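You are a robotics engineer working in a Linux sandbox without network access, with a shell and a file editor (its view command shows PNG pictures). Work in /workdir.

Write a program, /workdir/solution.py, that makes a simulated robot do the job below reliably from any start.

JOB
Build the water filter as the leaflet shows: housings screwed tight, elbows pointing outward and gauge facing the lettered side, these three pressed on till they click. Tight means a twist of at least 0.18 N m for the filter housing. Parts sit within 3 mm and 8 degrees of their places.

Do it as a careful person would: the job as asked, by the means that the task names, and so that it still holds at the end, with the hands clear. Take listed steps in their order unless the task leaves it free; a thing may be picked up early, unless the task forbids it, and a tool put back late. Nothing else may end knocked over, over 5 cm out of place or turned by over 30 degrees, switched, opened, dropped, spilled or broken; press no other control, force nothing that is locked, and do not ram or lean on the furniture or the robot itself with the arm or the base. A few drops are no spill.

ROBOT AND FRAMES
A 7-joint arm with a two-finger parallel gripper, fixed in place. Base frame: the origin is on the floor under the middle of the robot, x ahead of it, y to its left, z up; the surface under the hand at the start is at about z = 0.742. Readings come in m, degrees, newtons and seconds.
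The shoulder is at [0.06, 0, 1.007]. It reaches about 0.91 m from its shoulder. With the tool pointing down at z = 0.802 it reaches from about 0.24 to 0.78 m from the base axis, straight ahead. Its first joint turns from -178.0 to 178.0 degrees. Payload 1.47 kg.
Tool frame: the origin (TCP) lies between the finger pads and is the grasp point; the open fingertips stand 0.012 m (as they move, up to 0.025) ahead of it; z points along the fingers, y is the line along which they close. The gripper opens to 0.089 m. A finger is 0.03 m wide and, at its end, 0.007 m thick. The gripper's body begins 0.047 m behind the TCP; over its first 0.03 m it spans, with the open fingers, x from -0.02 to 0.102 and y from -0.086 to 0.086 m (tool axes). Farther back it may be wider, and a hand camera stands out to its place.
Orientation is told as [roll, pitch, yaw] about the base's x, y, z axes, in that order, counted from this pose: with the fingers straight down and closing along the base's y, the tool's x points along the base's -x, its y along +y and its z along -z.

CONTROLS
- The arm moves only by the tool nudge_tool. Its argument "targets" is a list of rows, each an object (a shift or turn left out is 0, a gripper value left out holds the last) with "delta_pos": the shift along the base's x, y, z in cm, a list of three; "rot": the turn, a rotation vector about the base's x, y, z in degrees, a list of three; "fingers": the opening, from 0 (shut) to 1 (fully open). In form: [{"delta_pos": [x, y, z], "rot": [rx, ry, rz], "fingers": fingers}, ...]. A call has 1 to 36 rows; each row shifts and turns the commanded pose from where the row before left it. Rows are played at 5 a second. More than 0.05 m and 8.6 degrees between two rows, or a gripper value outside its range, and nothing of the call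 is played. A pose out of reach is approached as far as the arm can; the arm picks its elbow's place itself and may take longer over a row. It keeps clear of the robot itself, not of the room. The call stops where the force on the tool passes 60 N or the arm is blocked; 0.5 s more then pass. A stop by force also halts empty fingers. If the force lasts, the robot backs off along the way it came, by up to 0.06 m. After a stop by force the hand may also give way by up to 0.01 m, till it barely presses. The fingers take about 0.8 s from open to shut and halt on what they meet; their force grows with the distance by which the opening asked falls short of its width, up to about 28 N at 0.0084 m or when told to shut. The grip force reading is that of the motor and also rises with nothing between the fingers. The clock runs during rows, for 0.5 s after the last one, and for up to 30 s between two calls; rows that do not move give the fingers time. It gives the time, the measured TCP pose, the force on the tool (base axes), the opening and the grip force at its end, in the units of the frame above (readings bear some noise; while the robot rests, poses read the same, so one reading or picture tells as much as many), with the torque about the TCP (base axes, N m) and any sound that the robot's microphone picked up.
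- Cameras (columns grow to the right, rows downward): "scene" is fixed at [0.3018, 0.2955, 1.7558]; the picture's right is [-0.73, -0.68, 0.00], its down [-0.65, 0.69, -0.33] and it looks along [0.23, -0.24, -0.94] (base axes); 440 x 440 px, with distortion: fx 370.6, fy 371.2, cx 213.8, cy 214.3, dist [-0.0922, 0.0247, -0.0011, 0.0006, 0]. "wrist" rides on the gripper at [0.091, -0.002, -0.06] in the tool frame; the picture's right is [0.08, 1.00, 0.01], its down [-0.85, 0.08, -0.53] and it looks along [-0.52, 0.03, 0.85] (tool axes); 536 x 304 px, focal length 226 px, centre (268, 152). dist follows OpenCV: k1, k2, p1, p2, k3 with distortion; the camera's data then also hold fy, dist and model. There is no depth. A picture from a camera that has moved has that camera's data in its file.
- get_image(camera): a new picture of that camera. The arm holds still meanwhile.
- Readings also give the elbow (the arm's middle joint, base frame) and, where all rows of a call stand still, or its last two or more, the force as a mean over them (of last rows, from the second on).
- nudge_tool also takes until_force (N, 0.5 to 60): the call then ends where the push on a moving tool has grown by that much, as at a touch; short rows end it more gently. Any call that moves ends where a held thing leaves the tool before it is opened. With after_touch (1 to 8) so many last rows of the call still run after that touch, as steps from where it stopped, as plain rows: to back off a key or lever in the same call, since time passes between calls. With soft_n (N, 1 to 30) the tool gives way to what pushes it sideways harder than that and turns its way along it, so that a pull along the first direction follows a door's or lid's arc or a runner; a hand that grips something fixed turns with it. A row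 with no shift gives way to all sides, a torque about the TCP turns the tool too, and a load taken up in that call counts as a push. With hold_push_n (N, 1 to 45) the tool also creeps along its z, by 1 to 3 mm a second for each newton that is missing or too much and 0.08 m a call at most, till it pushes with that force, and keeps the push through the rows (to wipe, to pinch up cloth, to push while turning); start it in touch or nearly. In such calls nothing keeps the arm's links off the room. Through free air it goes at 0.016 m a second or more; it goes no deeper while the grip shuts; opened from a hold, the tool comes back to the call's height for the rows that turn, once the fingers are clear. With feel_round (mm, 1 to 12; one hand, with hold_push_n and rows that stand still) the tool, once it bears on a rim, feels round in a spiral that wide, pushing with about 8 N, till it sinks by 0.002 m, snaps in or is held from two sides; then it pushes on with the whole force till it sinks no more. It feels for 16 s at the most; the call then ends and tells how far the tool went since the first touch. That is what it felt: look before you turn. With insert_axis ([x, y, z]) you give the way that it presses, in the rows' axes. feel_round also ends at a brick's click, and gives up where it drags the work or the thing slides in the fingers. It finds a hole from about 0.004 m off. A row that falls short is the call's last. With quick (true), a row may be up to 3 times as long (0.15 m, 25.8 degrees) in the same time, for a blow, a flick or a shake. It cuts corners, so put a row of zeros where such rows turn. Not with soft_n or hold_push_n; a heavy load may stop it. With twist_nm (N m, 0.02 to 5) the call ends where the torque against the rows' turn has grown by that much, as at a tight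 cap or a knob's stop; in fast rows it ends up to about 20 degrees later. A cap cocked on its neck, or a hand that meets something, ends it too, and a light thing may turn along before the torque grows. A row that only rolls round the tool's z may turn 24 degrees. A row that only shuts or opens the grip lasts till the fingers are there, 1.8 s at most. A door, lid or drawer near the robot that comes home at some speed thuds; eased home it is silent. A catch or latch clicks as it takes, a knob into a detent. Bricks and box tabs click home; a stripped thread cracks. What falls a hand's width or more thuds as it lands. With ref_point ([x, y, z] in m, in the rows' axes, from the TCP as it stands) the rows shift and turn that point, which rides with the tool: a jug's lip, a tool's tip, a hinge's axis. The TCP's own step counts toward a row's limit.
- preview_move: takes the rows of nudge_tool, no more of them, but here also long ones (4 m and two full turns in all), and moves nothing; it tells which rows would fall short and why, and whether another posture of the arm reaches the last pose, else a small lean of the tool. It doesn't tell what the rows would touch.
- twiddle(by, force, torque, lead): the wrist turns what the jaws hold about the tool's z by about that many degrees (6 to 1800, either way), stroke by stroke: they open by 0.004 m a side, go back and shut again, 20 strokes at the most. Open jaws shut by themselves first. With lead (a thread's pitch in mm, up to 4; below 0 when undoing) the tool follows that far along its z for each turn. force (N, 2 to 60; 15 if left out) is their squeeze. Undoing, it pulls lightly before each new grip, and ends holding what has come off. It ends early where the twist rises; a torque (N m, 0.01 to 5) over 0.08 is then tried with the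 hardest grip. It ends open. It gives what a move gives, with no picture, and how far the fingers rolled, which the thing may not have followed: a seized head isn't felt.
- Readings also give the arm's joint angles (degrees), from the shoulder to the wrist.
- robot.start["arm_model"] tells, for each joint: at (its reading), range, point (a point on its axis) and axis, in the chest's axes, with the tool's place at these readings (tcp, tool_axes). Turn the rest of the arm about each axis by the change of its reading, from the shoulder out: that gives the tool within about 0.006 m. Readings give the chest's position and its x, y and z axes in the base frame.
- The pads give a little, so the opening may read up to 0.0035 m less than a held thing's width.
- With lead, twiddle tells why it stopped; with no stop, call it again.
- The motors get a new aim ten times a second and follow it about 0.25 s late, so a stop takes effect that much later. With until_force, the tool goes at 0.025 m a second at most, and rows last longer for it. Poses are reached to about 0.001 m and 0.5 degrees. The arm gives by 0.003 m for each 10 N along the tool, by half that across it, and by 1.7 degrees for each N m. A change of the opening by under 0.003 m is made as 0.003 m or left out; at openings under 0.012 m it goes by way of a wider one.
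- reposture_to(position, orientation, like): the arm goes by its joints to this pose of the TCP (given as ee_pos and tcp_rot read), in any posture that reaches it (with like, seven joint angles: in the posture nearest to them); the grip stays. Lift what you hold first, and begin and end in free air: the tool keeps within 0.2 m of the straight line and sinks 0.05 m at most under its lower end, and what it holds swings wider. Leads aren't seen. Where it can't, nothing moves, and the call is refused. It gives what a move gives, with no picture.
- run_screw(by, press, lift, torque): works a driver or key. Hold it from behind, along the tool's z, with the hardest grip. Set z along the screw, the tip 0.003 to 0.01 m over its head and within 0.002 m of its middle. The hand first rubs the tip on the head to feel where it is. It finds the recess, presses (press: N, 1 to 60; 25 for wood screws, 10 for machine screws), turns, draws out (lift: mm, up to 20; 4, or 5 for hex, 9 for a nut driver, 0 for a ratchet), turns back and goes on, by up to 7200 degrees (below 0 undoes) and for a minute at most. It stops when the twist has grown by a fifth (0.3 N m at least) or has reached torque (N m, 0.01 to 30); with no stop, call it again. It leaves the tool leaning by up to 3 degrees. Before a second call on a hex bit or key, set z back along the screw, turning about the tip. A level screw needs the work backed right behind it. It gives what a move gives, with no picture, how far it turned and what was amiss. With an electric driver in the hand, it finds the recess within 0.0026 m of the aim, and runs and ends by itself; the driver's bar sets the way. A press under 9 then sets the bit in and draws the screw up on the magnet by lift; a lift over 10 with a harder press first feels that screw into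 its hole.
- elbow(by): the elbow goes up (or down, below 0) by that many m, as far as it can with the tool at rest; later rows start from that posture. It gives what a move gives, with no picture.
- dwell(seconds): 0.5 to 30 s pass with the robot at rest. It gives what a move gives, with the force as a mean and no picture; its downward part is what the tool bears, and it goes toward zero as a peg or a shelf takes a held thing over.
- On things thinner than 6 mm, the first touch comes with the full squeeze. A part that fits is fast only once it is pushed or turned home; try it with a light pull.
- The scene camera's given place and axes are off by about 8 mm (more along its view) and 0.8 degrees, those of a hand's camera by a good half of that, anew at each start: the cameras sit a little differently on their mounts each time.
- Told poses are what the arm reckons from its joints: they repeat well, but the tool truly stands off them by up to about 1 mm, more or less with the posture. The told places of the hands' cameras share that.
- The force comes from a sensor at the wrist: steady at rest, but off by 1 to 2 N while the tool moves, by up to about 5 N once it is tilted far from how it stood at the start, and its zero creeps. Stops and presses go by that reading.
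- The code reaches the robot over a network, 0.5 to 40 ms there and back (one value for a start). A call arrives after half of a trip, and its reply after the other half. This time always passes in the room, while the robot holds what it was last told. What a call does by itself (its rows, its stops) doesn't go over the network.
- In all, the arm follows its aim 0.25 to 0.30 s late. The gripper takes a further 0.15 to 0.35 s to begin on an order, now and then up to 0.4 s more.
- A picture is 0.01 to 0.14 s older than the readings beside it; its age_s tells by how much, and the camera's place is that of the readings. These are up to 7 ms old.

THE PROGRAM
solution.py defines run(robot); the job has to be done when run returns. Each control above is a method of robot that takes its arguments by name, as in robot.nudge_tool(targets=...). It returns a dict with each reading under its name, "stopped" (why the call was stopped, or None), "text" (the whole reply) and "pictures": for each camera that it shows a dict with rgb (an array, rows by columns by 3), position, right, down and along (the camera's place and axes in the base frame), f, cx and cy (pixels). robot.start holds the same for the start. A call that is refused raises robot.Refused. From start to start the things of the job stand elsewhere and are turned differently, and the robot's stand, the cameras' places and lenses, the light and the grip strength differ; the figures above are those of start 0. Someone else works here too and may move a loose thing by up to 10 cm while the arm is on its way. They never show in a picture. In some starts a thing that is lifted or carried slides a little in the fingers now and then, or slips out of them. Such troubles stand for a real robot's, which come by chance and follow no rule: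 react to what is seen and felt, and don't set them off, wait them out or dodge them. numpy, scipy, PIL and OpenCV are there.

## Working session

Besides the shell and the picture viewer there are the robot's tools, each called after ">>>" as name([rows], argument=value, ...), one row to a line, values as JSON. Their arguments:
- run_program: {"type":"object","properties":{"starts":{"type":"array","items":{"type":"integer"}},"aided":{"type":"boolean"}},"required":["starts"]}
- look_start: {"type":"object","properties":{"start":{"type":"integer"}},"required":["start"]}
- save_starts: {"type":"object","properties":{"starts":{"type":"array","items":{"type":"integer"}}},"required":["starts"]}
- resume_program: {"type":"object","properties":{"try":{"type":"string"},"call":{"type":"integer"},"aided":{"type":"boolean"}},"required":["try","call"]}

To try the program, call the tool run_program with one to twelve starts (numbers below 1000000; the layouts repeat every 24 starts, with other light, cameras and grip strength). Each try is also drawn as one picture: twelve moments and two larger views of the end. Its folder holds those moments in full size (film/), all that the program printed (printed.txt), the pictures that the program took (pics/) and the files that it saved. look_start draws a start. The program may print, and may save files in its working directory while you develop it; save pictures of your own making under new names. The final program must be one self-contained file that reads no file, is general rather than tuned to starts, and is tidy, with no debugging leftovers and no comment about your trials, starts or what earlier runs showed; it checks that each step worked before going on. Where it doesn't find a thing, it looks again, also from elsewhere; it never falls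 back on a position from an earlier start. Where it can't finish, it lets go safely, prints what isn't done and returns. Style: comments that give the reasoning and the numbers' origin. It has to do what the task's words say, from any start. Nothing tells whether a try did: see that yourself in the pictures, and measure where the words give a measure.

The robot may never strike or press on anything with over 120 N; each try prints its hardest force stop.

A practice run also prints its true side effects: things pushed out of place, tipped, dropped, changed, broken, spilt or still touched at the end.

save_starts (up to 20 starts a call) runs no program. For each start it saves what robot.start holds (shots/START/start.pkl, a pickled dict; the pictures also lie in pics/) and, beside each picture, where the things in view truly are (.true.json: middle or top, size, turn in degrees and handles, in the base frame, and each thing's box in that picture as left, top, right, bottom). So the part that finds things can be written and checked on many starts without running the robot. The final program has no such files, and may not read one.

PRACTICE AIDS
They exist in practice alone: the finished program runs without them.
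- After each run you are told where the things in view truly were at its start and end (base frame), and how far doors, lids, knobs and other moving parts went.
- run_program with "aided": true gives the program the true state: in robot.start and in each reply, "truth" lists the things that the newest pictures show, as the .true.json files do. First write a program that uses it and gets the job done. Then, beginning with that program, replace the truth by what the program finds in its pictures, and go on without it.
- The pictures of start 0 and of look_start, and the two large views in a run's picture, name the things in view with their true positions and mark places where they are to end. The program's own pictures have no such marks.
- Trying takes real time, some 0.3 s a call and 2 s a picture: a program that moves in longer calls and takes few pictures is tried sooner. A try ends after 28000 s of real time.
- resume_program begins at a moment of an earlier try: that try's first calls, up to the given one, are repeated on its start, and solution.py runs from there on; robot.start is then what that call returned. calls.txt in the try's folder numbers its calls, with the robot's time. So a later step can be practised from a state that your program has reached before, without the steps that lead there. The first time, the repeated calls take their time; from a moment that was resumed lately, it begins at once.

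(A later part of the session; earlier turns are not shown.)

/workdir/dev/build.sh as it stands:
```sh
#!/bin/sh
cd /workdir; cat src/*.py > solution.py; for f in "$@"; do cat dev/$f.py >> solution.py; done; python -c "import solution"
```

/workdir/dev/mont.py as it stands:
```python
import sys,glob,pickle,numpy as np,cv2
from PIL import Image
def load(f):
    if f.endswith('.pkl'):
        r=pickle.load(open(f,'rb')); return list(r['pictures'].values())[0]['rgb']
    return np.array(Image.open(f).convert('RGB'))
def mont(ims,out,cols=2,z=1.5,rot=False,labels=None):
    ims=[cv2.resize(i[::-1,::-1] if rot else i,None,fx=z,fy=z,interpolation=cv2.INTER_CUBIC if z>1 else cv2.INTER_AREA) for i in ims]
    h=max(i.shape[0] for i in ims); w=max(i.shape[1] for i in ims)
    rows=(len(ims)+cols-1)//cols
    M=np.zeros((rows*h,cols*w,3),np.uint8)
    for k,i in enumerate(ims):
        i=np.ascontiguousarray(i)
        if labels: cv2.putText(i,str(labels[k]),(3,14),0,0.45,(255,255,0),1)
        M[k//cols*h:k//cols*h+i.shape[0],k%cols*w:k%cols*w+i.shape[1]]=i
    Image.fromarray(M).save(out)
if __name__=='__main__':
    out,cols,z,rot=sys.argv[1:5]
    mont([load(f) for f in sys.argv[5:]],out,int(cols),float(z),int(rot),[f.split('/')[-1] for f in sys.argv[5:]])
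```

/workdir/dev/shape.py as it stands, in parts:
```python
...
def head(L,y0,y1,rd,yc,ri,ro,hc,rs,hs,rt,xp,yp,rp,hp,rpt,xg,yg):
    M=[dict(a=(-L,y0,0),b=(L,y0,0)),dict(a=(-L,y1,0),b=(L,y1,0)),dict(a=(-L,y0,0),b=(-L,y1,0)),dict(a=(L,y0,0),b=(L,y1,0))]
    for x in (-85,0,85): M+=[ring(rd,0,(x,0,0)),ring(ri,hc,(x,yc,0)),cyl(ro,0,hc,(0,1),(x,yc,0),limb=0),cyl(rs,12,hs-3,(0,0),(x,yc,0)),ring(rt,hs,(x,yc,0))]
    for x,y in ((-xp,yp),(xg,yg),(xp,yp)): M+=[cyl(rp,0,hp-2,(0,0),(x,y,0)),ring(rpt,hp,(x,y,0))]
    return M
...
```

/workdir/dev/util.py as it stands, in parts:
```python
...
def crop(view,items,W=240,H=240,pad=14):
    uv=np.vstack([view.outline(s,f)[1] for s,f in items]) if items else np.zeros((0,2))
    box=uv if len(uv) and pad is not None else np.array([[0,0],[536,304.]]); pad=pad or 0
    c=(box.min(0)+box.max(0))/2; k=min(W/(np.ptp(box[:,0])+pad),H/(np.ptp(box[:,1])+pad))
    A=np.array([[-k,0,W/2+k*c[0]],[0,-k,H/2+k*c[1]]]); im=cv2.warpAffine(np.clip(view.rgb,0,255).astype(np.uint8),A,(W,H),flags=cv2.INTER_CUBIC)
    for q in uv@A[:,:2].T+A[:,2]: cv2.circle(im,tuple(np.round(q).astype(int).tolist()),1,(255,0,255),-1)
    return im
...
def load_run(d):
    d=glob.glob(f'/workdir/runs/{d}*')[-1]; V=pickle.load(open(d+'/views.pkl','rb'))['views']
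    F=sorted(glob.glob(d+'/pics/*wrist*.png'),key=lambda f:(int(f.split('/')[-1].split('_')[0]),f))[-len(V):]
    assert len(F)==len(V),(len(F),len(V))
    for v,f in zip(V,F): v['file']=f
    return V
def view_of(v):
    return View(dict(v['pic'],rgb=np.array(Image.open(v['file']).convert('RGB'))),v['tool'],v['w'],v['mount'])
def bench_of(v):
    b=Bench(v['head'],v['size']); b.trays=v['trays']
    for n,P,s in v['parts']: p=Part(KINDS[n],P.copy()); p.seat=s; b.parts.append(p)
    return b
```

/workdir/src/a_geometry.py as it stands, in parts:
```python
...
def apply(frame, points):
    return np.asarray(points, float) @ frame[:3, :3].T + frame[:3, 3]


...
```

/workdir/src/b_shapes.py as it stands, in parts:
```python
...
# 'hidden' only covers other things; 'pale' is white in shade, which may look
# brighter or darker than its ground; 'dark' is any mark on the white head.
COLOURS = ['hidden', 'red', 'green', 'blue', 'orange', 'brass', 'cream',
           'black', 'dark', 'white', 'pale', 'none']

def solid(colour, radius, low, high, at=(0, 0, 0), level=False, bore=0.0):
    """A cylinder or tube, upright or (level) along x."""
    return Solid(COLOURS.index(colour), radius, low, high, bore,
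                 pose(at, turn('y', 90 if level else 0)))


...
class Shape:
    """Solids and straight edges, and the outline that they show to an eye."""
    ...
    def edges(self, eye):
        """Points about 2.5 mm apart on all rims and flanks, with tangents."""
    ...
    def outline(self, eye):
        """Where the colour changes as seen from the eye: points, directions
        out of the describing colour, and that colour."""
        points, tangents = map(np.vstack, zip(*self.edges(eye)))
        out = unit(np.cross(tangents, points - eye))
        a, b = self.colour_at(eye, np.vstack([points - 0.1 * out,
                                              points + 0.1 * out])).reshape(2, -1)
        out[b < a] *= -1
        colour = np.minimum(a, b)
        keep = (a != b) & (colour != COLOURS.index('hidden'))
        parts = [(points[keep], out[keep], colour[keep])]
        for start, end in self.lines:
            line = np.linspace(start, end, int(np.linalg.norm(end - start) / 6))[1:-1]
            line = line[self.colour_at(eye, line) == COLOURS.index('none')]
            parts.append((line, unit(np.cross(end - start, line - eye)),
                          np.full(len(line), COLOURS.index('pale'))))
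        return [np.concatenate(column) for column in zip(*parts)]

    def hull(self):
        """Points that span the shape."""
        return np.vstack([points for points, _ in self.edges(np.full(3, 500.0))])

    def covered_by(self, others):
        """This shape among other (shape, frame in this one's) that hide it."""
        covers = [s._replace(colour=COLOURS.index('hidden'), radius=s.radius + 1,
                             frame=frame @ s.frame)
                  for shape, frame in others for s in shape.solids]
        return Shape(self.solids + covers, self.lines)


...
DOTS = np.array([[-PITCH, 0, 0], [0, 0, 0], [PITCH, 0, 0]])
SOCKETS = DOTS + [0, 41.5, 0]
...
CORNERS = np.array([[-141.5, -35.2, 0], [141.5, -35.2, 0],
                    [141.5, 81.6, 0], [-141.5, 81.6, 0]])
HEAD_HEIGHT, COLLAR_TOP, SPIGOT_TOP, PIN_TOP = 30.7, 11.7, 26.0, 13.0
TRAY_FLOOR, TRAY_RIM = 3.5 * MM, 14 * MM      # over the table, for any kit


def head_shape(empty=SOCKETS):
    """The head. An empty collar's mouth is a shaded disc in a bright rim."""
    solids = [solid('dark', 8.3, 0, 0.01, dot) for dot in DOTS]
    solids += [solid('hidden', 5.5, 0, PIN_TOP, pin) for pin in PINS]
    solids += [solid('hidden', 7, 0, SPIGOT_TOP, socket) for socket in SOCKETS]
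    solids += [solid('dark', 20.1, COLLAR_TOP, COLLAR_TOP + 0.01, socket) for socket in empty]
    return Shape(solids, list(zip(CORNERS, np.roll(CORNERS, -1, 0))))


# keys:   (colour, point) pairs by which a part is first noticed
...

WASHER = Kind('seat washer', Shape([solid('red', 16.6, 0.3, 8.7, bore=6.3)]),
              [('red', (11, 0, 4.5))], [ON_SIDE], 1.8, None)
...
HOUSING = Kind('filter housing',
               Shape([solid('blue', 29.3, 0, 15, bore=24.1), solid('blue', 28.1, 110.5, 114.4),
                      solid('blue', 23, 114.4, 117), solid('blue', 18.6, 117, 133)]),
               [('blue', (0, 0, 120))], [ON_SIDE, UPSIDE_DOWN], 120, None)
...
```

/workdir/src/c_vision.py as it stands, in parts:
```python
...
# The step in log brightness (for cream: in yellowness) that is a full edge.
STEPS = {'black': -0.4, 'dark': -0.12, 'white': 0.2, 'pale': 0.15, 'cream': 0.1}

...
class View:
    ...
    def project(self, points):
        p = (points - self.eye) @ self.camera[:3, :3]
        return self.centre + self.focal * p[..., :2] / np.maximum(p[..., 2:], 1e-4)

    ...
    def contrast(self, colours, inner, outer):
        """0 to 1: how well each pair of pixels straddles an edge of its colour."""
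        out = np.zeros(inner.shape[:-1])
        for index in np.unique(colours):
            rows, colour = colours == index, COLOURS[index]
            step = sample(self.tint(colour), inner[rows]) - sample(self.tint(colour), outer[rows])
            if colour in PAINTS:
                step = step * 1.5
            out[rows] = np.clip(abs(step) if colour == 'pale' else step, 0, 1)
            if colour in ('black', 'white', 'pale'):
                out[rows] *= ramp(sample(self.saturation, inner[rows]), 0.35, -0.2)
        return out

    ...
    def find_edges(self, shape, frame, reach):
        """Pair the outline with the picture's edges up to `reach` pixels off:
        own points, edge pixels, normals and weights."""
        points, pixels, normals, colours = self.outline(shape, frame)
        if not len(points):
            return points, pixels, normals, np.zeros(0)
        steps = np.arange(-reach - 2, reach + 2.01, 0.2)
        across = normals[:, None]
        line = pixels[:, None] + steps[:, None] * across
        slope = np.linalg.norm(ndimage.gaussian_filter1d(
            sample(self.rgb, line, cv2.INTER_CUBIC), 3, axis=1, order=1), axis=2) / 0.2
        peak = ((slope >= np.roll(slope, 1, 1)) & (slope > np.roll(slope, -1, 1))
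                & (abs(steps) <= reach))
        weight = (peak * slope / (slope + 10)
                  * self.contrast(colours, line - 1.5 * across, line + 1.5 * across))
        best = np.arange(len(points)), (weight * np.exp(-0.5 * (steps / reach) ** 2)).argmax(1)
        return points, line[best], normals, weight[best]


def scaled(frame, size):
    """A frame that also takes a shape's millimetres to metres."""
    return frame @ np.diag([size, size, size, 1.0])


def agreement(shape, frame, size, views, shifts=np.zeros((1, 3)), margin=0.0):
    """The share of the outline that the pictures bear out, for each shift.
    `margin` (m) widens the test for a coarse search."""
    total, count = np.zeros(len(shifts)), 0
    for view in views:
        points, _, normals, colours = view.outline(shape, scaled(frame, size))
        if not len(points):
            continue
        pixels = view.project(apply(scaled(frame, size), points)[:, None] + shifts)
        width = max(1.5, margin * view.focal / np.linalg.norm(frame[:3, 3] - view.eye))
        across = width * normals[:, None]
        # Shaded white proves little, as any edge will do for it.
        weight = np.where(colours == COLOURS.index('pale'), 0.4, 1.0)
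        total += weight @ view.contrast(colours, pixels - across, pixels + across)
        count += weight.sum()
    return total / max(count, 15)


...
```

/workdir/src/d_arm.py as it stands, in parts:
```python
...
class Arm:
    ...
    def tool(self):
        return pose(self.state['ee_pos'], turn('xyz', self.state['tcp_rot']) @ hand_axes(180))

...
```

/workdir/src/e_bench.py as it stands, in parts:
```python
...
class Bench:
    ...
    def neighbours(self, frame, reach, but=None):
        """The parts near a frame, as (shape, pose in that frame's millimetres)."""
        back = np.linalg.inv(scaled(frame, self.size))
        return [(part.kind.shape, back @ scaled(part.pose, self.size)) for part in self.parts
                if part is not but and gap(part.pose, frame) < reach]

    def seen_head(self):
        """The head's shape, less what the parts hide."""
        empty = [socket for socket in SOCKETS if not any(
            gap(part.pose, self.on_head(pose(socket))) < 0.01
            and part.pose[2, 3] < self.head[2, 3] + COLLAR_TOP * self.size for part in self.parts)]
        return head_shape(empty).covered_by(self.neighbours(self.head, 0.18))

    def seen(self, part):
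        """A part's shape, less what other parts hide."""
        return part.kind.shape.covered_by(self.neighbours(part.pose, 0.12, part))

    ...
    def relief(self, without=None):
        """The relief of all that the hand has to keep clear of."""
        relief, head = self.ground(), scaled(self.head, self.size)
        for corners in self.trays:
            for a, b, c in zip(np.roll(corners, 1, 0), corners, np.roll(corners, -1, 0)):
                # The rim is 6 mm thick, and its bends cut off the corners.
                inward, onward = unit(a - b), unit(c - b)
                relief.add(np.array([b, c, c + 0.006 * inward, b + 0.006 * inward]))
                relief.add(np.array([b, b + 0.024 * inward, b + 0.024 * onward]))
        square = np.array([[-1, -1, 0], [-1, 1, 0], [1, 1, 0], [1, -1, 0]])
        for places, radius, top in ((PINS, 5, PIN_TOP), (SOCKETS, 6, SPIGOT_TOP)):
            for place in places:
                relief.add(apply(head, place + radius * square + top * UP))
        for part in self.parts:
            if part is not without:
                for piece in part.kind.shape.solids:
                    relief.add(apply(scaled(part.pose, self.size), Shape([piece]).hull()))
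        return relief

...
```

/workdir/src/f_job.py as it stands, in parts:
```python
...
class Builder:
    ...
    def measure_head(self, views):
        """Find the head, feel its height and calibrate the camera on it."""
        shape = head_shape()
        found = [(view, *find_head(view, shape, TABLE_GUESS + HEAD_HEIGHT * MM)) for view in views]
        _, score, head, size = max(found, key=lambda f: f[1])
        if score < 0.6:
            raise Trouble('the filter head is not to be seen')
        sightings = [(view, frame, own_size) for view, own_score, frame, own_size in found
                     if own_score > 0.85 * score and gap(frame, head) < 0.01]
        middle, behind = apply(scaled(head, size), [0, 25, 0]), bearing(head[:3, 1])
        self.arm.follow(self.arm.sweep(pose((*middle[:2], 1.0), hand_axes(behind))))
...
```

>>> run_program(starts=[3], aided=true)

```text
start 3: the program ran to its end; ended at 454 s after 257 calls; force stops 0; side effects: the hand isn't clear of filter housing; picture: runs/013_start3/film.png
truly, at the start (base frame, m): filter head middle [0.55, 0.051, 0.776], turned -90.0 degrees; seat washer middle [0.46, 0.449, 0.756], turned -173.0 degrees; end cap middle [0.519, 0.477, 0.758], turned -37.0 degrees; sediment cartridge middle [0.602, 0.442, 0.797], turned 145.0 degrees; seat washer middle [0.428, 0.37, 0.756], turned -93.0 degrees; end cap middle [0.522, 0.392, 0.758], turned 5.0 degrees; carbon cartridge middle [0.62, 0.377, 0.797], turned -177.0 degrees; seat washer middle [0.42, 0.293, 0.756], turned 100.0 degrees; end cap middle [0.502, 0.283, 0.758], turned -171.0 degrees; softener cartridge middle [0.609, 0.275, 0.797], turned 44.0 degrees; inlet elbow middle [0.389, -0.198, 0.768], turned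 45.0 degrees; outlet elbow middle [0.404, -0.322, 0.768], turned -32.0 degrees; filter housing middle [0.545, -0.156, 0.817], turned -147.0 degrees; pressure gauge middle [0.446, -0.234, 0.78], turned 12.0 degrees; filter housing middle [0.536, -0.262, 0.817], turned -79.0 degrees; filter housing middle [0.537, -0.37, 0.817], turned -63.0 degrees
truly, at the end (base frame, m): filter head middle [0.55, 0.051, 0.776], turned -90.0 degrees; end cap middle [0.569, 0.134, 0.877], turned 42.0 degrees; sediment cartridge middle [0.568, 0.135, 0.832], turned 66.0 degrees; end cap middle [0.569, 0.051, 0.877], turned -36.0 degrees; carbon cartridge middle [0.568, 0.051, 0.832], turned 113.0 degrees; end cap middle [0.568, -0.033, 0.877], turned 159.0 degrees; softener cartridge middle [0.568, -0.032, 0.832], turned 15.0 degrees; inlet elbow middle [0.389, -0.198, 0.768], turned 45.0 degrees; filter housing middle [0.575, 0.275, 0.817], turned -109.0 degrees; pressure gauge middle [0.446, -0.234, 0.78], turned 12.0 degrees; filter housing middle [0.536, -0.262, 0.817], turned -79.0 degrees; filter housing middle [0.537, -0.37, 0.817], turned -63.0 degrees; parts tray middle [0.554, 0.365, 0.754], turned -97.0 degrees
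Trying again: the filter housing does not sit right in the fingers.
Trying again: the filter housing does not sit right in the fingers.
Trying again: the filter housing does not sit right in the fingers.
Not done: the filter housing could not be mounted.
```

```bash
cd /workdir && sed -i 's/TRAY_FLOOR, TRAY_RIM = 3.5 \* MM/TRAY_FLOOR, TRAY_RIM = 4 * MM/' src/b_shapes.py; dev/lg 013 | grep -v found | sed 's/\[ *-\?0\. *-\?0\. *-\?0\.\]//; s/ tilt 0\/0.[0-9]//' | tail -n +14; cat > dev/t5.py <<'E'
from util import *
V=load_run(sys.argv[1]); ims=[]
for i in map(int,sys.argv[2:]):
    v=V[i]; w=view_of(v); b=bench_of(v); it=[]
    if v['held'] is not None: b.parts[v['held']].pose=w.tool@np.linalg.inv(v['grip'][0])
    p=b.parts[v['held']] if v['held'] is not None else min(b.parts,key=lambda p:np.linalg.norm(b.hull(p)-w.tool[:3,3],axis=1).min())
    ims+=[crop(w,[(p.kind.shape,scaled(p.pose,b.size)),(b.seen_head(),scaled(b.head,b.size))],536,304,None)]
mont(ims,'tmp/m.png',3,1,False,sys.argv[2:])
E
python dev/t5.py 013 24 25 26 37 38 47 48 49 50
```

```text
   head v17 0.93 moved [ 0.4 -0.5  0.5]  ERR [ 0.4 -1.   1.3 -0.1]
   head v18 0.94 moved [-0.4  0.2 -0.4]  ERR [-0.  -0.8  1.3 -0.6]
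   seat v18 seat washer 0.50 off [-0.   0.3 -0.7] [ 0.2 -0.2  0. ]  ERR [-0.1 -1.2  1.8  0. ]
> mount_part seat washer (call 61)
   loose v19 seat washer 0.89 moved [0.2 0.5 0. ]  ERR [ 0.5 -0.5  1.3  0. ]
   load v20 seat washer 0.65 slid [-0.1  0.2  0. ]   ERR [ 0.4 -0.7  1.3  0. ]
   load v21 seat washer 0.59 slid [-0.3 -0.1  0. ]   ERR [-0.4 -0.9  0.6  0. ]
   head v21 0.96 moved [1.4 0.2 0. ]  ERR [ 1.4 -0.5  1.3 -0.5]
   load v22 seat washer 0.60 slid [-0.1 -0.2  0. ]   ERR [-0.1 -0.6  0.1  0. ]
   head v22 0.95 moved [ 0.1  0.3 -0.1]  ERR [ 1.5 -0.2  1.3 -0.6]
   load v23 seat washer 0.61 slid [-0.1  0.2  0. ]   ERR [-0.7 -0.4  0.7  0. ] tilt 1/0.0
   head v23 0.95 moved [-0.2 -0.3  0. ]  ERR [ 1.3 -0.5  1.3 -0.6]
   load v24 seat washer 0.71 slid [ 0.2  0.1 -0. ]   ERR [-0.3 -1.3  0.3  0. ] tilt 1/0.0
   head v24 0.91 moved [ 0.3  0.1 -0. ]  ERR [ 1.6 -0.4  1.3 -0.7]
   load v25 seat washer 0.71 slid [-0.1 -0.1 -0. ]   ERR [-0.6 -0.4  0.4  0. ] tilt 1/0.0
   head v25 0.93 moved [-0.4  0.3 -0. ]  ERR [ 1.3 -0.2  1.3 -0.7]
   load v26 seat washer 0.73 slid [-0.   0.3 -0. ]   ERR [-0.2 -0.8  0.6  0. ] tilt 2/0.0
   head v26 0.95 moved [ 0.3 -0.3 -0. ]  ERR [ 1.6 -0.4  1.3 -0.8]
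   load v27 seat washer 0.71 slid [ 0.2 -0.3 -0. ]   ERR [-0.3 -1.2  1.1  0. ] tilt 2/0.0
   head v27 0.92 moved [-0.2  0.2  0.1]  ERR [ 1.4 -0.3  1.3 -0.6]
   head v28 0.96 moved [-1.5 -0.4  0.3]  ERR [-0.1 -0.7  1.3 -0.3]
   seat v28 seat washer 0.48 off [-0.3 -0.  -0.8] [ 0.  -0.3 -0. ]  ERR [ 0.2 -0.9  1.8  0. ]
> mount_part softener cartridge (call 106)
   loose v29 softener cartridge 0.85 moved [ 0.2 -0.1  0.1]  ERR [-0.1 -1.4  2.3  0. ]
   load v30 softener cartridge 0.87 slid [ 0.4  0.  -0. ]   ERR [ 0.3 -1.3  2.4  0. ]
   load v31 softener cartridge 0.79 slid [0.6 0.2 0. ]   ERR [ 0.1 -1.6  2.   0. ]
   head v31 0.86 moved [ 1.3 -0.8 -0.2]  ERR [ 1.1 -1.5  1.3 -0.5]
   head v32 0.85 moved [-0.4  0.2 -0. ]  ERR [ 0.7 -1.3  1.3 -0.6]
   seat v32 softener cartridge 0.85 off [-0.4 -0.1  0.5] [ 0.  -0.3 -0. ]  ERR [-0.2 -1.8  1.6  0. ]
> mount_part carbon cartridge (call 121)
   loose v33 carbon cartridge 0.88 moved [0.3 0.2 0.1]  ERR [ 0.  -0.9  2.5  0. ]
   load v34 carbon cartridge 0.89 slid [-0.3  0.7 -0. ]   ERR [ 0.5 -1.4  2.5  0. ]
   load v35 carbon cartridge 0.95 slid [-0.3 -0.2 -0. ]   ERR [-0.7 -1.1  0.8  0. ]
   head v35 0.88 moved [0.2 0.1 0. ]  ERR [ 0.9 -1.2  1.3 -0.5]
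   head v36 0.88 moved [-0.4  0.2 -0. ]  ERR [ 0.5 -1.1  1.3 -0.6]
   seat v36 carbon cartridge 0.91 off [ 0.2 -0.3  0.4] [-0.1 -0.5 -0. ]  ERR [ 0.4 -1.5  1.6  0. ]
> mount_part sediment cartridge (call 136)
   loose v37 sediment cartridge 0.82 moved [0.1 0.2 0.1]  ERR [ 0.2 -0.4  2.3  0. ]
   load v38 sediment cartridge 0.79 slid [-0.1  0.4 -0. ]   ERR [ 0.6 -0.6  2.3  0. ] tilt 1/0.0
   load v39 sediment cartridge 0.91 slid [ 0.6  0.  -0. ]   ERR [-0.4 -0.9  0.8  0. ]
   head v39 1.00 moved [0.2 1.  0.1]  ERR [ 0.8 -0.1  1.3 -0.5]
   load v40 sediment cartridge 0.95 slid [-0.4  0.5 -0. ]   ERR [-0.5 -0.6  1.5  0. ]
   head v40 1.00 moved [-0.1 -0.5  0. ]  ERR [ 0.6 -0.5  1.3 -0.5]
   load v41 sediment cartridge 0.96 slid [ 0.3 -0.  -0. ]   ERR [-0.1 -1.2  1.7  0. ] tilt 1/0.3
   head v41 0.99 moved [ 0.  -0.1 -0.1]  ERR [ 0.6 -0.6  1.3 -0.6]
   head v42 1.00 moved [-0.3  0.  -0. ]  ERR [ 0.4 -0.6  1.3 -0.6]
   seat v42 sediment cartridge 0.82 off [-0.3 -0.5  1.8] [ 0.1 -0.2 -0. ]  ERR [ 1.1 -1.9  1.6  0. ]
> mount_part end cap (call 161)
   loose v43 end cap 0.73 moved [ 1.7 -0.  -0.1]  ERR [ 1.1 -1.   1.   0. ]
   load v44 end cap 0.77 slid [-0.4  0.1  0. ]   ERR [ 0.8 -0.2  2.   0. ]
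   load v45 end cap 0.51 slid [-0.1 -0.1  0. ]   ERR [-0.1 -0.7  1.3  0. ]
   head v45 0.89 moved [ 0.6 -0.3  0. ]  ERR [ 0.9 -0.9  1.3 -0.5]
   head v46 0.88 moved [ 0.1 -0.1 -0.1]  ERR [ 1.  -1.   1.3 -0.6]
   seat v46 end cap 0.87 off [-1.7 -0.8 -2.1] [-0.4  0.3 -0. ]  ERR [ 0.  -0.6  1.3  0. ]
> mount_part end cap (call 176)
   loose v47 end cap 0.84 moved [ 0.6 -0.8 -0. ]  ERR [ 0.9 -1.1  0.2  0. ]
   load v48 end cap 0.85 slid [-0.4  0.2 -0. ]   ERR [-0.2 -1.5  1.2  0. ]
   load v49 end cap 0.64 slid [-0.1  0.2  0. ]   ERR [-1.  -1.1 -0.1  0. ]
   head v49 0.84 moved [-0.1 -0.1  0. ]  ERR [ 0.9 -1.1  1.3 -0.6]
   head v50 0.82 moved [0.  0.2 0. ]  ERR [ 0.9 -0.9  1.3 -0.5]
   seat v50 end cap 0.80 off [-1.7 -0.8 -2.3] [-0.2  0.1 -0. ]  ERR [-0.2 -1.3  1.3  0. ]
> mount_part end cap (call 191)
   loose v51 end cap 0.90 moved [0.2 1.1 0.1]  ERR [0.5 0.8 0.3 0. ]
   load v52 end cap 0.75 slid [-0.4 -0.2 -0. ]   ERR [0.6 1.2 1.4 0. ]
   load v53 end cap 0.66 slid [-0.1  0.  -0. ]   ERR [-1.1 -0.5  1.3  0. ]
   head v53 0.98 moved [ 0.1  0.3 -0. ]  ERR [ 1.  -0.6  1.3 -0.6]
   head v54 0.98 moved [-0.1  0.1 -0.1]  ERR [ 0.9 -0.5  1.3 -0.6]
   seat v54 end cap 0.80 off [-0.4  2.2 -0.8] [-0.2 -0.1 -0. ]  ERR [ 0.8 -0.8  1.3  0. ]
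> mount_part filter housing (call 206)
   loose v55 filter housing 0.69 moved [ 0.3 -0.4 -0.3]  ERR [-0.4 -1.2  1.7  0. ]
   load v56 filter housing 0.65 slid [0.1 0.2 0. ]   ERR [-0.4 -1.4  1.7  0. ]
   load v57 filter housing 0.56 slid [-0.2 -0.3  0. ]   ERR [-0.3 -1.9  1.3  0. ]
   head v57 0.96 moved [-0.9 -0.6  0. ]  ERR [ 0.  -1.1  1.3 -0.6]
  !! track_load v58 score 0.26 the filter housing does not sit right in the fingers
   load v59 filter housing 0.60 slid [0.1 0.3 0. ]   ERR [ 0.5 -1.   1.5  0. ]
   loose v60 filter housing 0.59 moved [-0.2  0.5 -0.3]  ERR [ 0.8 -0.8  0.7  0. ]
   load v61 filter housing 0.59 slid [0.2 0.2 0. ]   ERR [ 1.  -0.8  1.6  0. ]
   load v62 filter housing 0.58 slid [-0.3  0.2  0. ]   ERR [-0.5 -1.7  0.6  0. ]
   head v62 0.95 moved [-0.  -0.3  0. ]  ERR [ 0.  -1.3  1.3 -0.6]
  !! track_load v63 score 0.28 the filter housing does not sit right in the fingers
   load v64 filter housing 0.61 slid [ 0.1 -0.3  0. ]   ERR [ 0.7 -0.8  1.3  0. ]
   loose v65 filter housing 0.62 moved [-0.3 -0.3 -0.2]  ERR [ 0.  -0.9  0.3  0. ]
   load v66 filter housing 0.62 slid [-0.1  0.5  0. ]   ERR [ 0.2 -1.3  1.3  0. ]
   load v67 filter housing 0.59 slid [ 0.1 -0.1  0. ]   ERR [-0.8 -1.1  0.5  0. ]
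   head v67 0.96 moved [0.  0.2 0. ]  ERR [ 0.  -1.1  1.3 -0.6]
  !! track_load v68 score 0.29 the filter housing does not sit right in the fingers
   load v69 filter housing 0.62 slid [-0.1 -0.1  0. ]   ERR [ 0.  -1.4  0.9  0. ]
  !! mount_part v69 score 0.62 the filter housing could not be mounted
END calls 257 pictures 70 cpu 29
```

View /workdir/tmp/m.png

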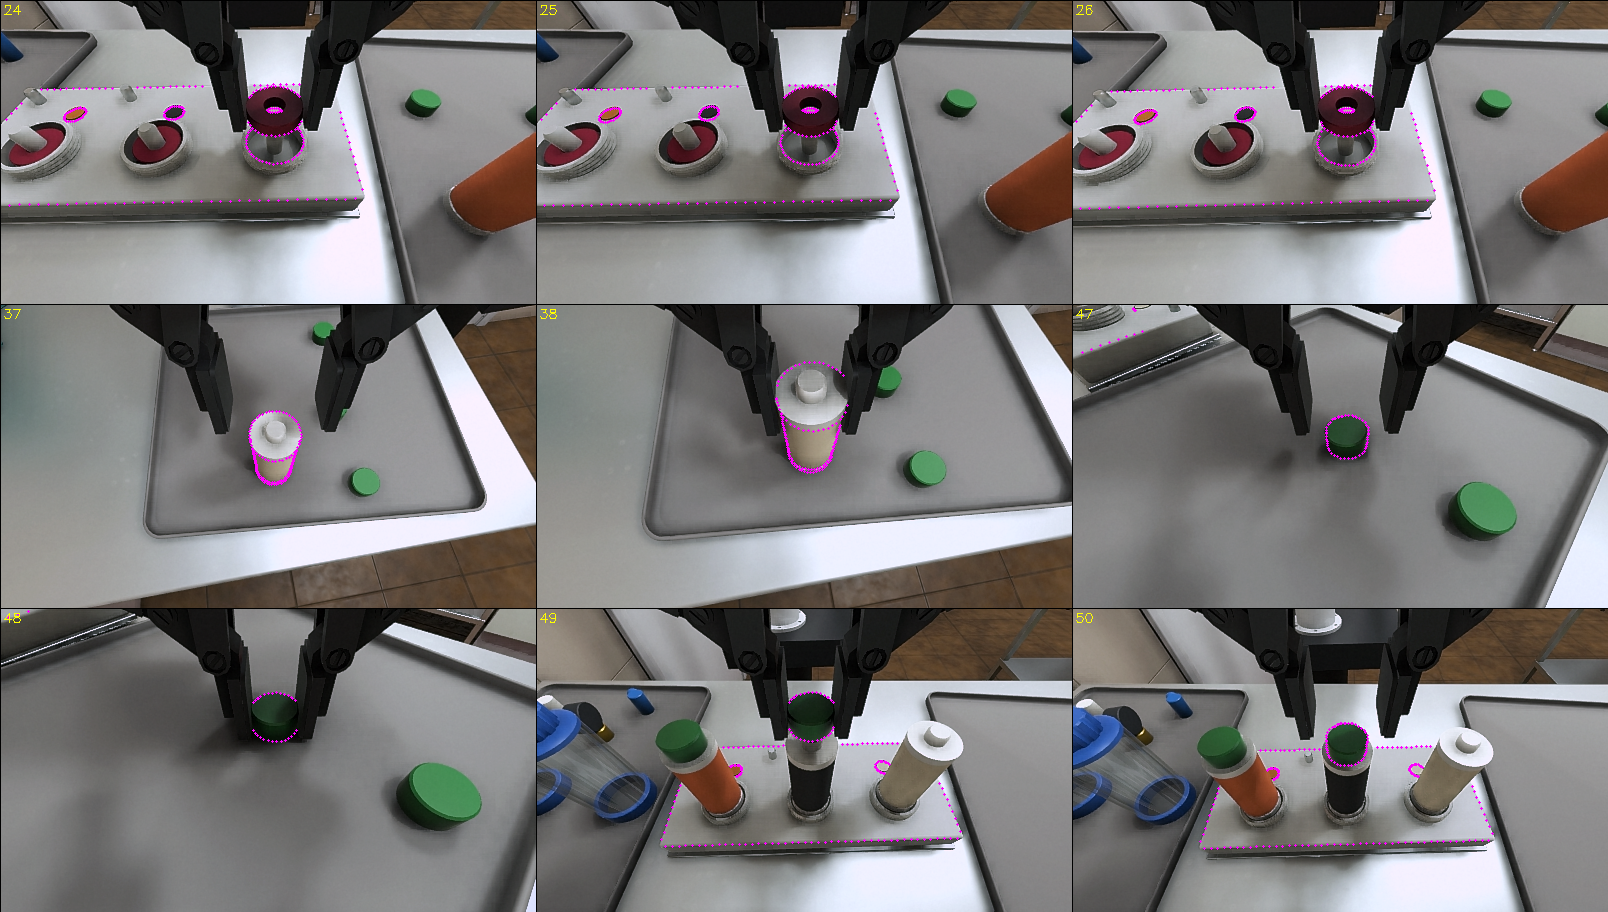

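```bash
cd /workdir && cat >> dev/util.py <<'E'
def zoom(w,shape,F,box,k,gain=1):
    x0,y0,x1,y1=box; A=np.array([[-k,0,k*x1],[0,-k,k*y1]],float)
    im=cv2.warpAffine(np.clip(w.rgb*gain,0,255).astype(np.uint8),A,(int(k*(x1-x0)),int(k*(y1-y0))),flags=cv2.INTER_CUBIC)
    pts,e,n,wt=w.find_edges(shape,F,3)
    for q in w.project(apply(F,pts))@A[:,:2].T+A[:,2]: cv2.circle(im,tuple(np.round(q).astype(int).tolist()),1,(255,0,255),-1)
    for q in (e@A[:,:2].T+A[:,2])[wt>.1]: cv2.circle(im,tuple(np.round(q).astype(int).tolist()),1,(0,255,0),-1)
    return im
E
cat > dev/t6.py <<'E'
from util import *
V=load_run('013'); ims=[]
v=V[22]; w=view_of(v); b=bench_of(v); ims.append(zoom(w,b.seen_head(),scaled(b.head,b.size),(160,80,400,230),4))
v=V[58]; w=view_of(v); b=bench_of(v); ims.append(zoom(w,HOUSING.shape,scaled(w.tool@np.linalg.inv(v['grip'][0]),b.size),(190,80,340,240),3.75))
Image.fromarray(np.hstack(ims)).save('tmp/m.png')
E
python dev/t6.py
```

```text
(no output)
```

View /workdir/tmp/m.png

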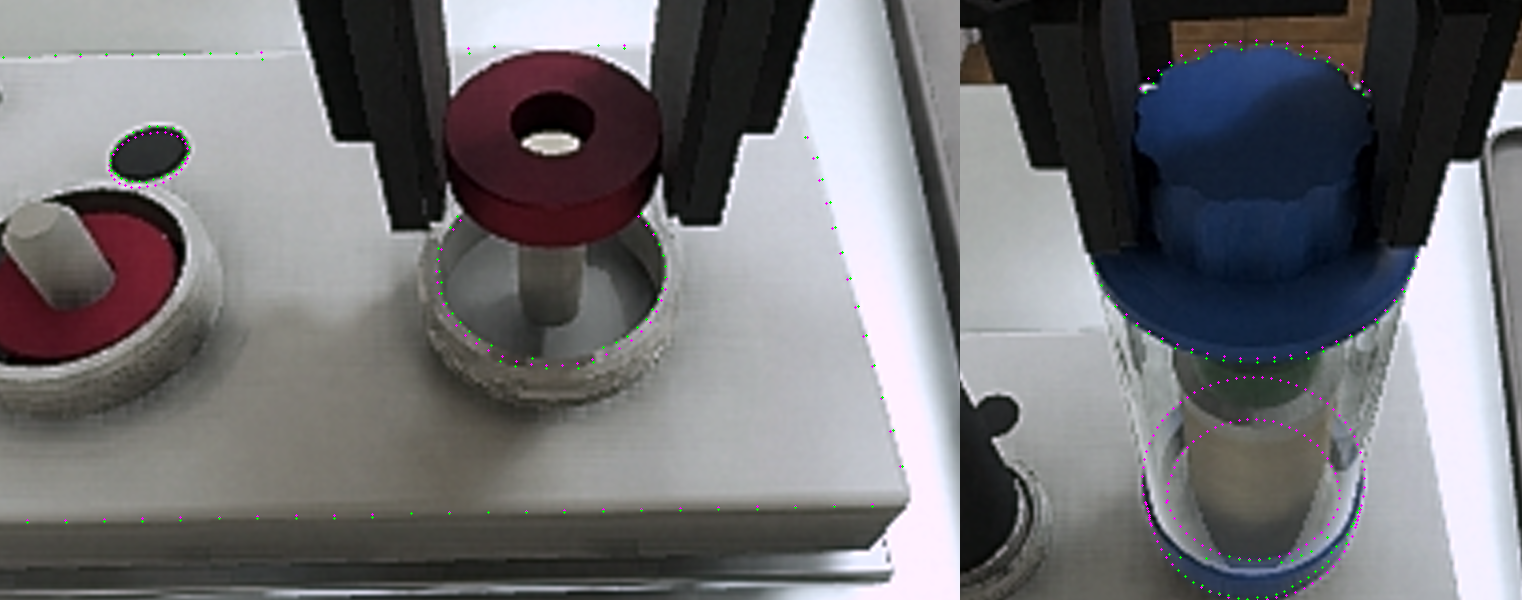

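```bash
cd /workdir && python - <<'E'
p='src/b_shapes.py'; s=open(p).read()
s=s.replace("""# brighter or darker than its ground; 'dark' is any mark on the white head.""","""# brighter or darker than its ground; 'dark' is any mark on the white head,
# and 'bevel' one of its rounded edges.""")
s=s.replace("'white', 'pale', 'none']","'white', 'pale', 'bevel', 'none']")
s=s.replace("np.full(len(line), COLOURS.index('pale'))","np.full(len(line), COLOURS.index('bevel'))")
s=s.replace('''def head_shape(empty=SOCKETS):
    """The head. An empty collar's mouth is a shaded disc in a bright rim."""
    solids = [solid('dark', 8.3, 0, 0.01, dot) for dot in DOTS]
    solids += [solid('hidden', 5.5, 0, PIN_TOP, pin) for pin in PINS]
    solids += [solid('hidden', 7, 0, SPIGOT_TOP, socket) for socket in SOCKETS]
    solids += [solid('dark', 20.1, COLLAR_TOP, COLLAR_TOP + 0.01, socket) for socket in empty]
    return Shape(solids, list(zip(CORNERS, np.roll(CORNERS, -1, 0))))

''','''# A collar's mouth shows as a shaded disc in a bright rim.
HEAD = Shape([solid('dark', 8.3, 0, 0.01, dot) for dot in DOTS]
             + [solid('dark', 20.1, COLLAR_TOP, COLLAR_TOP + 0.01, at) for at in SOCKETS]
             + [solid('hidden', 7, 0, SPIGOT_TOP, at) for at in SOCKETS]
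             + [solid('hidden', 5.5, 0, PIN_TOP, pin) for pin in PINS],
             list(zip(CORNERS, np.roll(CORNERS, -1, 0))))
''').replace("for any kit\n\n\n","for any kit\n\n")
s=s.replace('''Shape([solid('blue', 29.3, 0, 15, bore=24.1), solid('blue', 28.1, 110.5, 114.4),
                      solid('blue', 23, 114.4, 117), solid('blue', 18.6, 117, 133)]),''','''Shape([solid('blue', 29.3, 0, 15), solid('hidden', 27, 15, 110.5),
                      solid('blue', 28.1, 110.5, 114.4), solid('blue', 23, 114.4, 117),
                      solid('blue', 18.6, 117, 133)]),''')
s=s.replace("solid('red', 16.6,","solid('red', 16.15,")
open(p,'w').write(s)
p='src/c_vision.py'; s=open(p).read()
s=s.replace("head_shape()","HEAD")
s=s.replace("'pale': 0.15, 'cream': 0.1}","'pale': 0.15, 'bevel': 0.15, 'cream': 0.1}")
s=s.replace("abs(step) if colour == 'pale' else step","abs(step) if colour in ('pale', 'bevel') else step")
s=s.replace("if colour in ('black', 'white', 'pale'):","if colour in ('black', 'white', 'pale', 'bevel'):")
s=s.replace("weight = np.where(colours == COLOURS.index('pale'), 0.4, 1.0)","weight = np.where(colours >= COLOURS.index('pale'), 0.4, 1.0)")
s=s.replace('''        best = np.arange(len(points)), (weight''','''        # Where a bevel shows its edge depends on the light, by about 1 mm.
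        weight[colours == COLOURS.index('bevel')] *= 0.05
        best = np.arange(len(points)), (weight''')
open(p,'w').write(s)
p='src/e_bench.py'; s=open(p).read()
a=s.index("        empty = [socket"); b=s.index("    def seen(self")
s=s[:a]+"        return HEAD.covered_by(self.neighbours(self.head, 0.18))\n\n"+s[b:]
s=s.replace('''                for piece in part.kind.shape.solids:
                    relief''','''                for piece in part.kind.shape.solids:
                    piece = piece._replace(colour=1)
                    relief''')
open(p,'w').write(s)
p='src/f_job.py'; s=open(p).read()
s=s.replace("head_shape()","HEAD")
open(p,'w').write(s)
E
dev/build.sh debug
```

```text
(no output)
```

>>> run_program(starts=[3,0,9], aided=true)

```text
start 3: the program ran to its end; ended at 940 s after 489 calls; force stops 0; side effects: none; picture: runs/014_start3/film.png
truly, at the start (base frame, m): filter head middle [0.55, 0.051, 0.776], turned -90.0 degrees; seat washer middle [0.46, 0.449, 0.756], turned -173.0 degrees; end cap middle [0.519, 0.477, 0.758], turned -37.0 degrees; sediment cartridge middle [0.602, 0.442, 0.797], turned 145.0 degrees; seat washer middle [0.428, 0.37, 0.756], turned -93.0 degrees; end cap middle [0.522, 0.392, 0.758], turned 5.0 degrees; carbon cartridge middle [0.62, 0.377, 0.797], turned -177.0 degrees; seat washer middle [0.42, 0.293, 0.756], turned 100.0 degrees; end cap middle [0.502, 0.283, 0.758], turned -171.0 degrees; softener cartridge middle [0.609, 0.275, 0.797], turned 44.0 degrees; inlet elbow middle [0.389, -0.198, 0.768], turned 45.0 degrees; outlet elbow middle [0.404, -0.322, 0.768], turned -32.0 degrees; filter housing middle [0.545, -0.156, 0.817], turned -147.0 degrees; pressure gauge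 middle [0.446, -0.234, 0.78], turned 12.0 degrees; filter housing middle [0.536, -0.262, 0.817], turned -79.0 degrees; filter housing middle [0.537, -0.37, 0.817], turned -63.0 degrees
truly, at the end (base frame, m): filter head middle [0.55, 0.051, 0.776], turned -91.0 degrees; sediment cartridge middle [0.568, 0.133, 0.832], turned 136.0 degrees; carbon cartridge middle [0.568, 0.051, 0.832], turned 114.0 degrees; softener cartridge middle [0.567, -0.033, 0.832], turned 14.0 degrees; inlet elbow middle [0.513, 0.177, 0.795], turned -87.0 degrees; outlet elbow middle [0.494, -0.075, 0.795], turned -93.0 degrees; filter housing middle [0.568, 0.134, 0.844], turned 141.0 degrees; pressure gauge middle [0.446, -0.234, 0.78], turned 12.0 degrees; filter housing middle [0.568, 0.051, 0.844], turned -139.0 degrees; filter housing middle [0.567, -0.032, 0.844], turned 126.0 degrees; parts tray middle [0.554, 0.365, 0.754], turned -97.0 degrees
Trying again: the outlet elbow is not on its seat.
Trying again: there is no room to take the outlet elbow.
Trying again: the outlet elbow is no longer where it was.
Not done: the outlet elbow could not be mounted.

start 0: the program ran to its end; ended at 225 s after 114 calls; force stops 0; side effects: none; picture: runs/014_start0/film.png
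truly, at the start (base frame, m): filter head middle [0.55, 0.042, 0.769], turned -108.0 degrees; seat washer middle [0.449, 0.433, 0.75], turned -41.0 degrees; end cap middle [0.549, 0.438, 0.752], turned 29.0 degrees; sediment cartridge middle [0.598, 0.399, 0.79], turned -73.0 degrees; seat washer middle [0.435, 0.383, 0.75], turned 31.0 degrees; end cap middle [0.513, 0.329, 0.752], turned 12.0 degrees; carbon cartridge middle [0.584, 0.261, 0.79], turned -106.0 degrees; seat washer middle [0.416, 0.289, 0.75], turned -171.0 degrees; end cap middle [0.485, 0.269, 0.752], turned 19.0 degrees; softener cartridge middle [0.603, 0.318, 0.79], turned 103.0 degrees; inlet elbow middle [0.408, -0.203, 0.762], turned -170.0 degrees; outlet elbow middle [0.382, -0.31, 0.762], turned -136.0 degrees; filter housing middle [0.553, -0.195, 0.809], turned 63.0 degrees; pressure gauge middle [0.457, -0.261, 0.773], turned -153.0 degrees; filter housing middle [0.57, -0.268, 0.809], turned 112.0 degrees; filter housing middle [0.538, -0.35, 0.809], turned 125.0 degrees
truly, at the end (base frame, m): filter head middle [0.55, 0.042, 0.769], turned -108.0 degrees; seat washer middle [0.449, 0.433, 0.75], turned -41.0 degrees; end cap middle [0.549, 0.438, 0.752], turned 29.0 degrees; sediment cartridge middle [0.598, 0.399, 0.79], turned -73.0 degrees; seat washer middle [0.566, 0.037, 0.776], turned 53.0 degrees; end cap middle [0.513, 0.329, 0.752], turned 12.0 degrees; carbon cartridge middle [0.584, 0.261, 0.79], turned -106.0 degrees; seat washer middle [0.54, -0.039, 0.776], turned 163.0 degrees; end cap middle [0.485, 0.269, 0.752], turned 19.0 degrees; softener cartridge middle [0.603, 0.318, 0.79], turned 103.0 degrees; inlet elbow middle [0.408, -0.203, 0.762], turned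 -170.0 degrees; outlet elbow middle [0.382, -0.31, 0.762], turned -136.0 degrees; filter housing middle [0.553, -0.195, 0.809], turned 63.0 degrees; pressure gauge middle [0.457, -0.261, 0.773], turned -153.0 degrees; filter housing middle [0.57, -0.268, 0.809], turned 112.0 degrees; filter housing middle [0.538, -0.35, 0.809], turned 125.0 degrees
Trying again: the fingers missed the seat washer.
Trying again: the seat washer is not on its seat.
Trying again: the seat washer is no longer where it was.
Not done: the seat washer could not be mounted.

start 9: the program ran to its end; ended at 307 s after 157 calls; force stops 0; side effects: filter top is still touched; picture: runs/014_start9/film.png
truly, at the start (base frame, m): filter head middle [0.585, 0.039, 0.768], turned -88.0 degrees; seat washer middle [0.436, 0.414, 0.746], turned 43.0 degrees; end cap middle [0.507, 0.394, 0.749], turned -32.0 degrees; sediment cartridge middle [0.58, 0.423, 0.79], turned 67.0 degrees; seat washer middle [0.401, 0.362, 0.746], turned 66.0 degrees; end cap middle [0.49, 0.314, 0.749], turned -107.0 degrees; carbon cartridge middle [0.588, 0.264, 0.79], turned -41.0 degrees; seat washer middle [0.435, 0.271, 0.746], turned -109.0 degrees; end cap middle [0.487, 0.272, 0.749], turned -35.0 degrees; softener cartridge middle [0.59, 0.322, 0.79], turned 169.0 degrees; inlet elbow middle [0.459, -0.368, 0.759], turned 152.0 degrees; outlet elbow middle [0.482, -0.244, 0.759], turned -29.0 degrees; filter housing middle [0.652, -0.214, 0.812], turned 169.0 degrees; pressure gauge middle [0.56, -0.278, 0.772], turned 96.0 degrees; filter housing middle [0.644, -0.306, 0.812], turned -156.0 degrees; filter housing middle [0.632, -0.382, 0.812], turned -19.0 degrees
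truly, at the end (base frame, m): filter head middle [0.585, 0.039, 0.768], turned -88.0 degrees; end cap middle [0.507, 0.394, 0.749], turned -32.0 degrees; sediment cartridge middle [0.6, 0.129, 0.829], turned 131.0 degrees; end cap middle [0.491, 0.314, 0.749], turned -107.0 degrees; carbon cartridge middle [0.604, 0.04, 0.829], turned -68.0 degrees; end cap middle [0.599, 0.274, 0.765], turned -17.0 degrees; softener cartridge middle [0.607, -0.049, 0.829], turned 94.0 degrees; inlet elbow middle [0.459, -0.368, 0.759], turned 152.0 degrees; outlet elbow middle [0.482, -0.244, 0.759], turned -29.0 degrees; filter housing middle [0.652, -0.214, 0.812], turned 169.0 degrees; pressure gauge middle [0.56, -0.278, 0.772], turned 96.0 degrees; parts tray middle [0.536, 0.34, 0.745], turned -91.0 degrees; teal t-shirt middle [1.031, 0.229, 0.781], its own corners (two of the hem, then the upper outer ends) [[0.938, 0.215, 0.743], [1.041, 0.249, 0.739], [0.959, 0.096, 0.749], [0.959, 0.285, 0.738]], the middle of its top edge [1.144, 0.204, 0.742], 12% lying open
Trying again: the end cap does not sit right in the fingers.
Trying again: the end cap does not sit right in the fingers.
Trying again: the end cap does not sit right in the fingers.
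Not done: the end cap does not sit right in the fingers.
```

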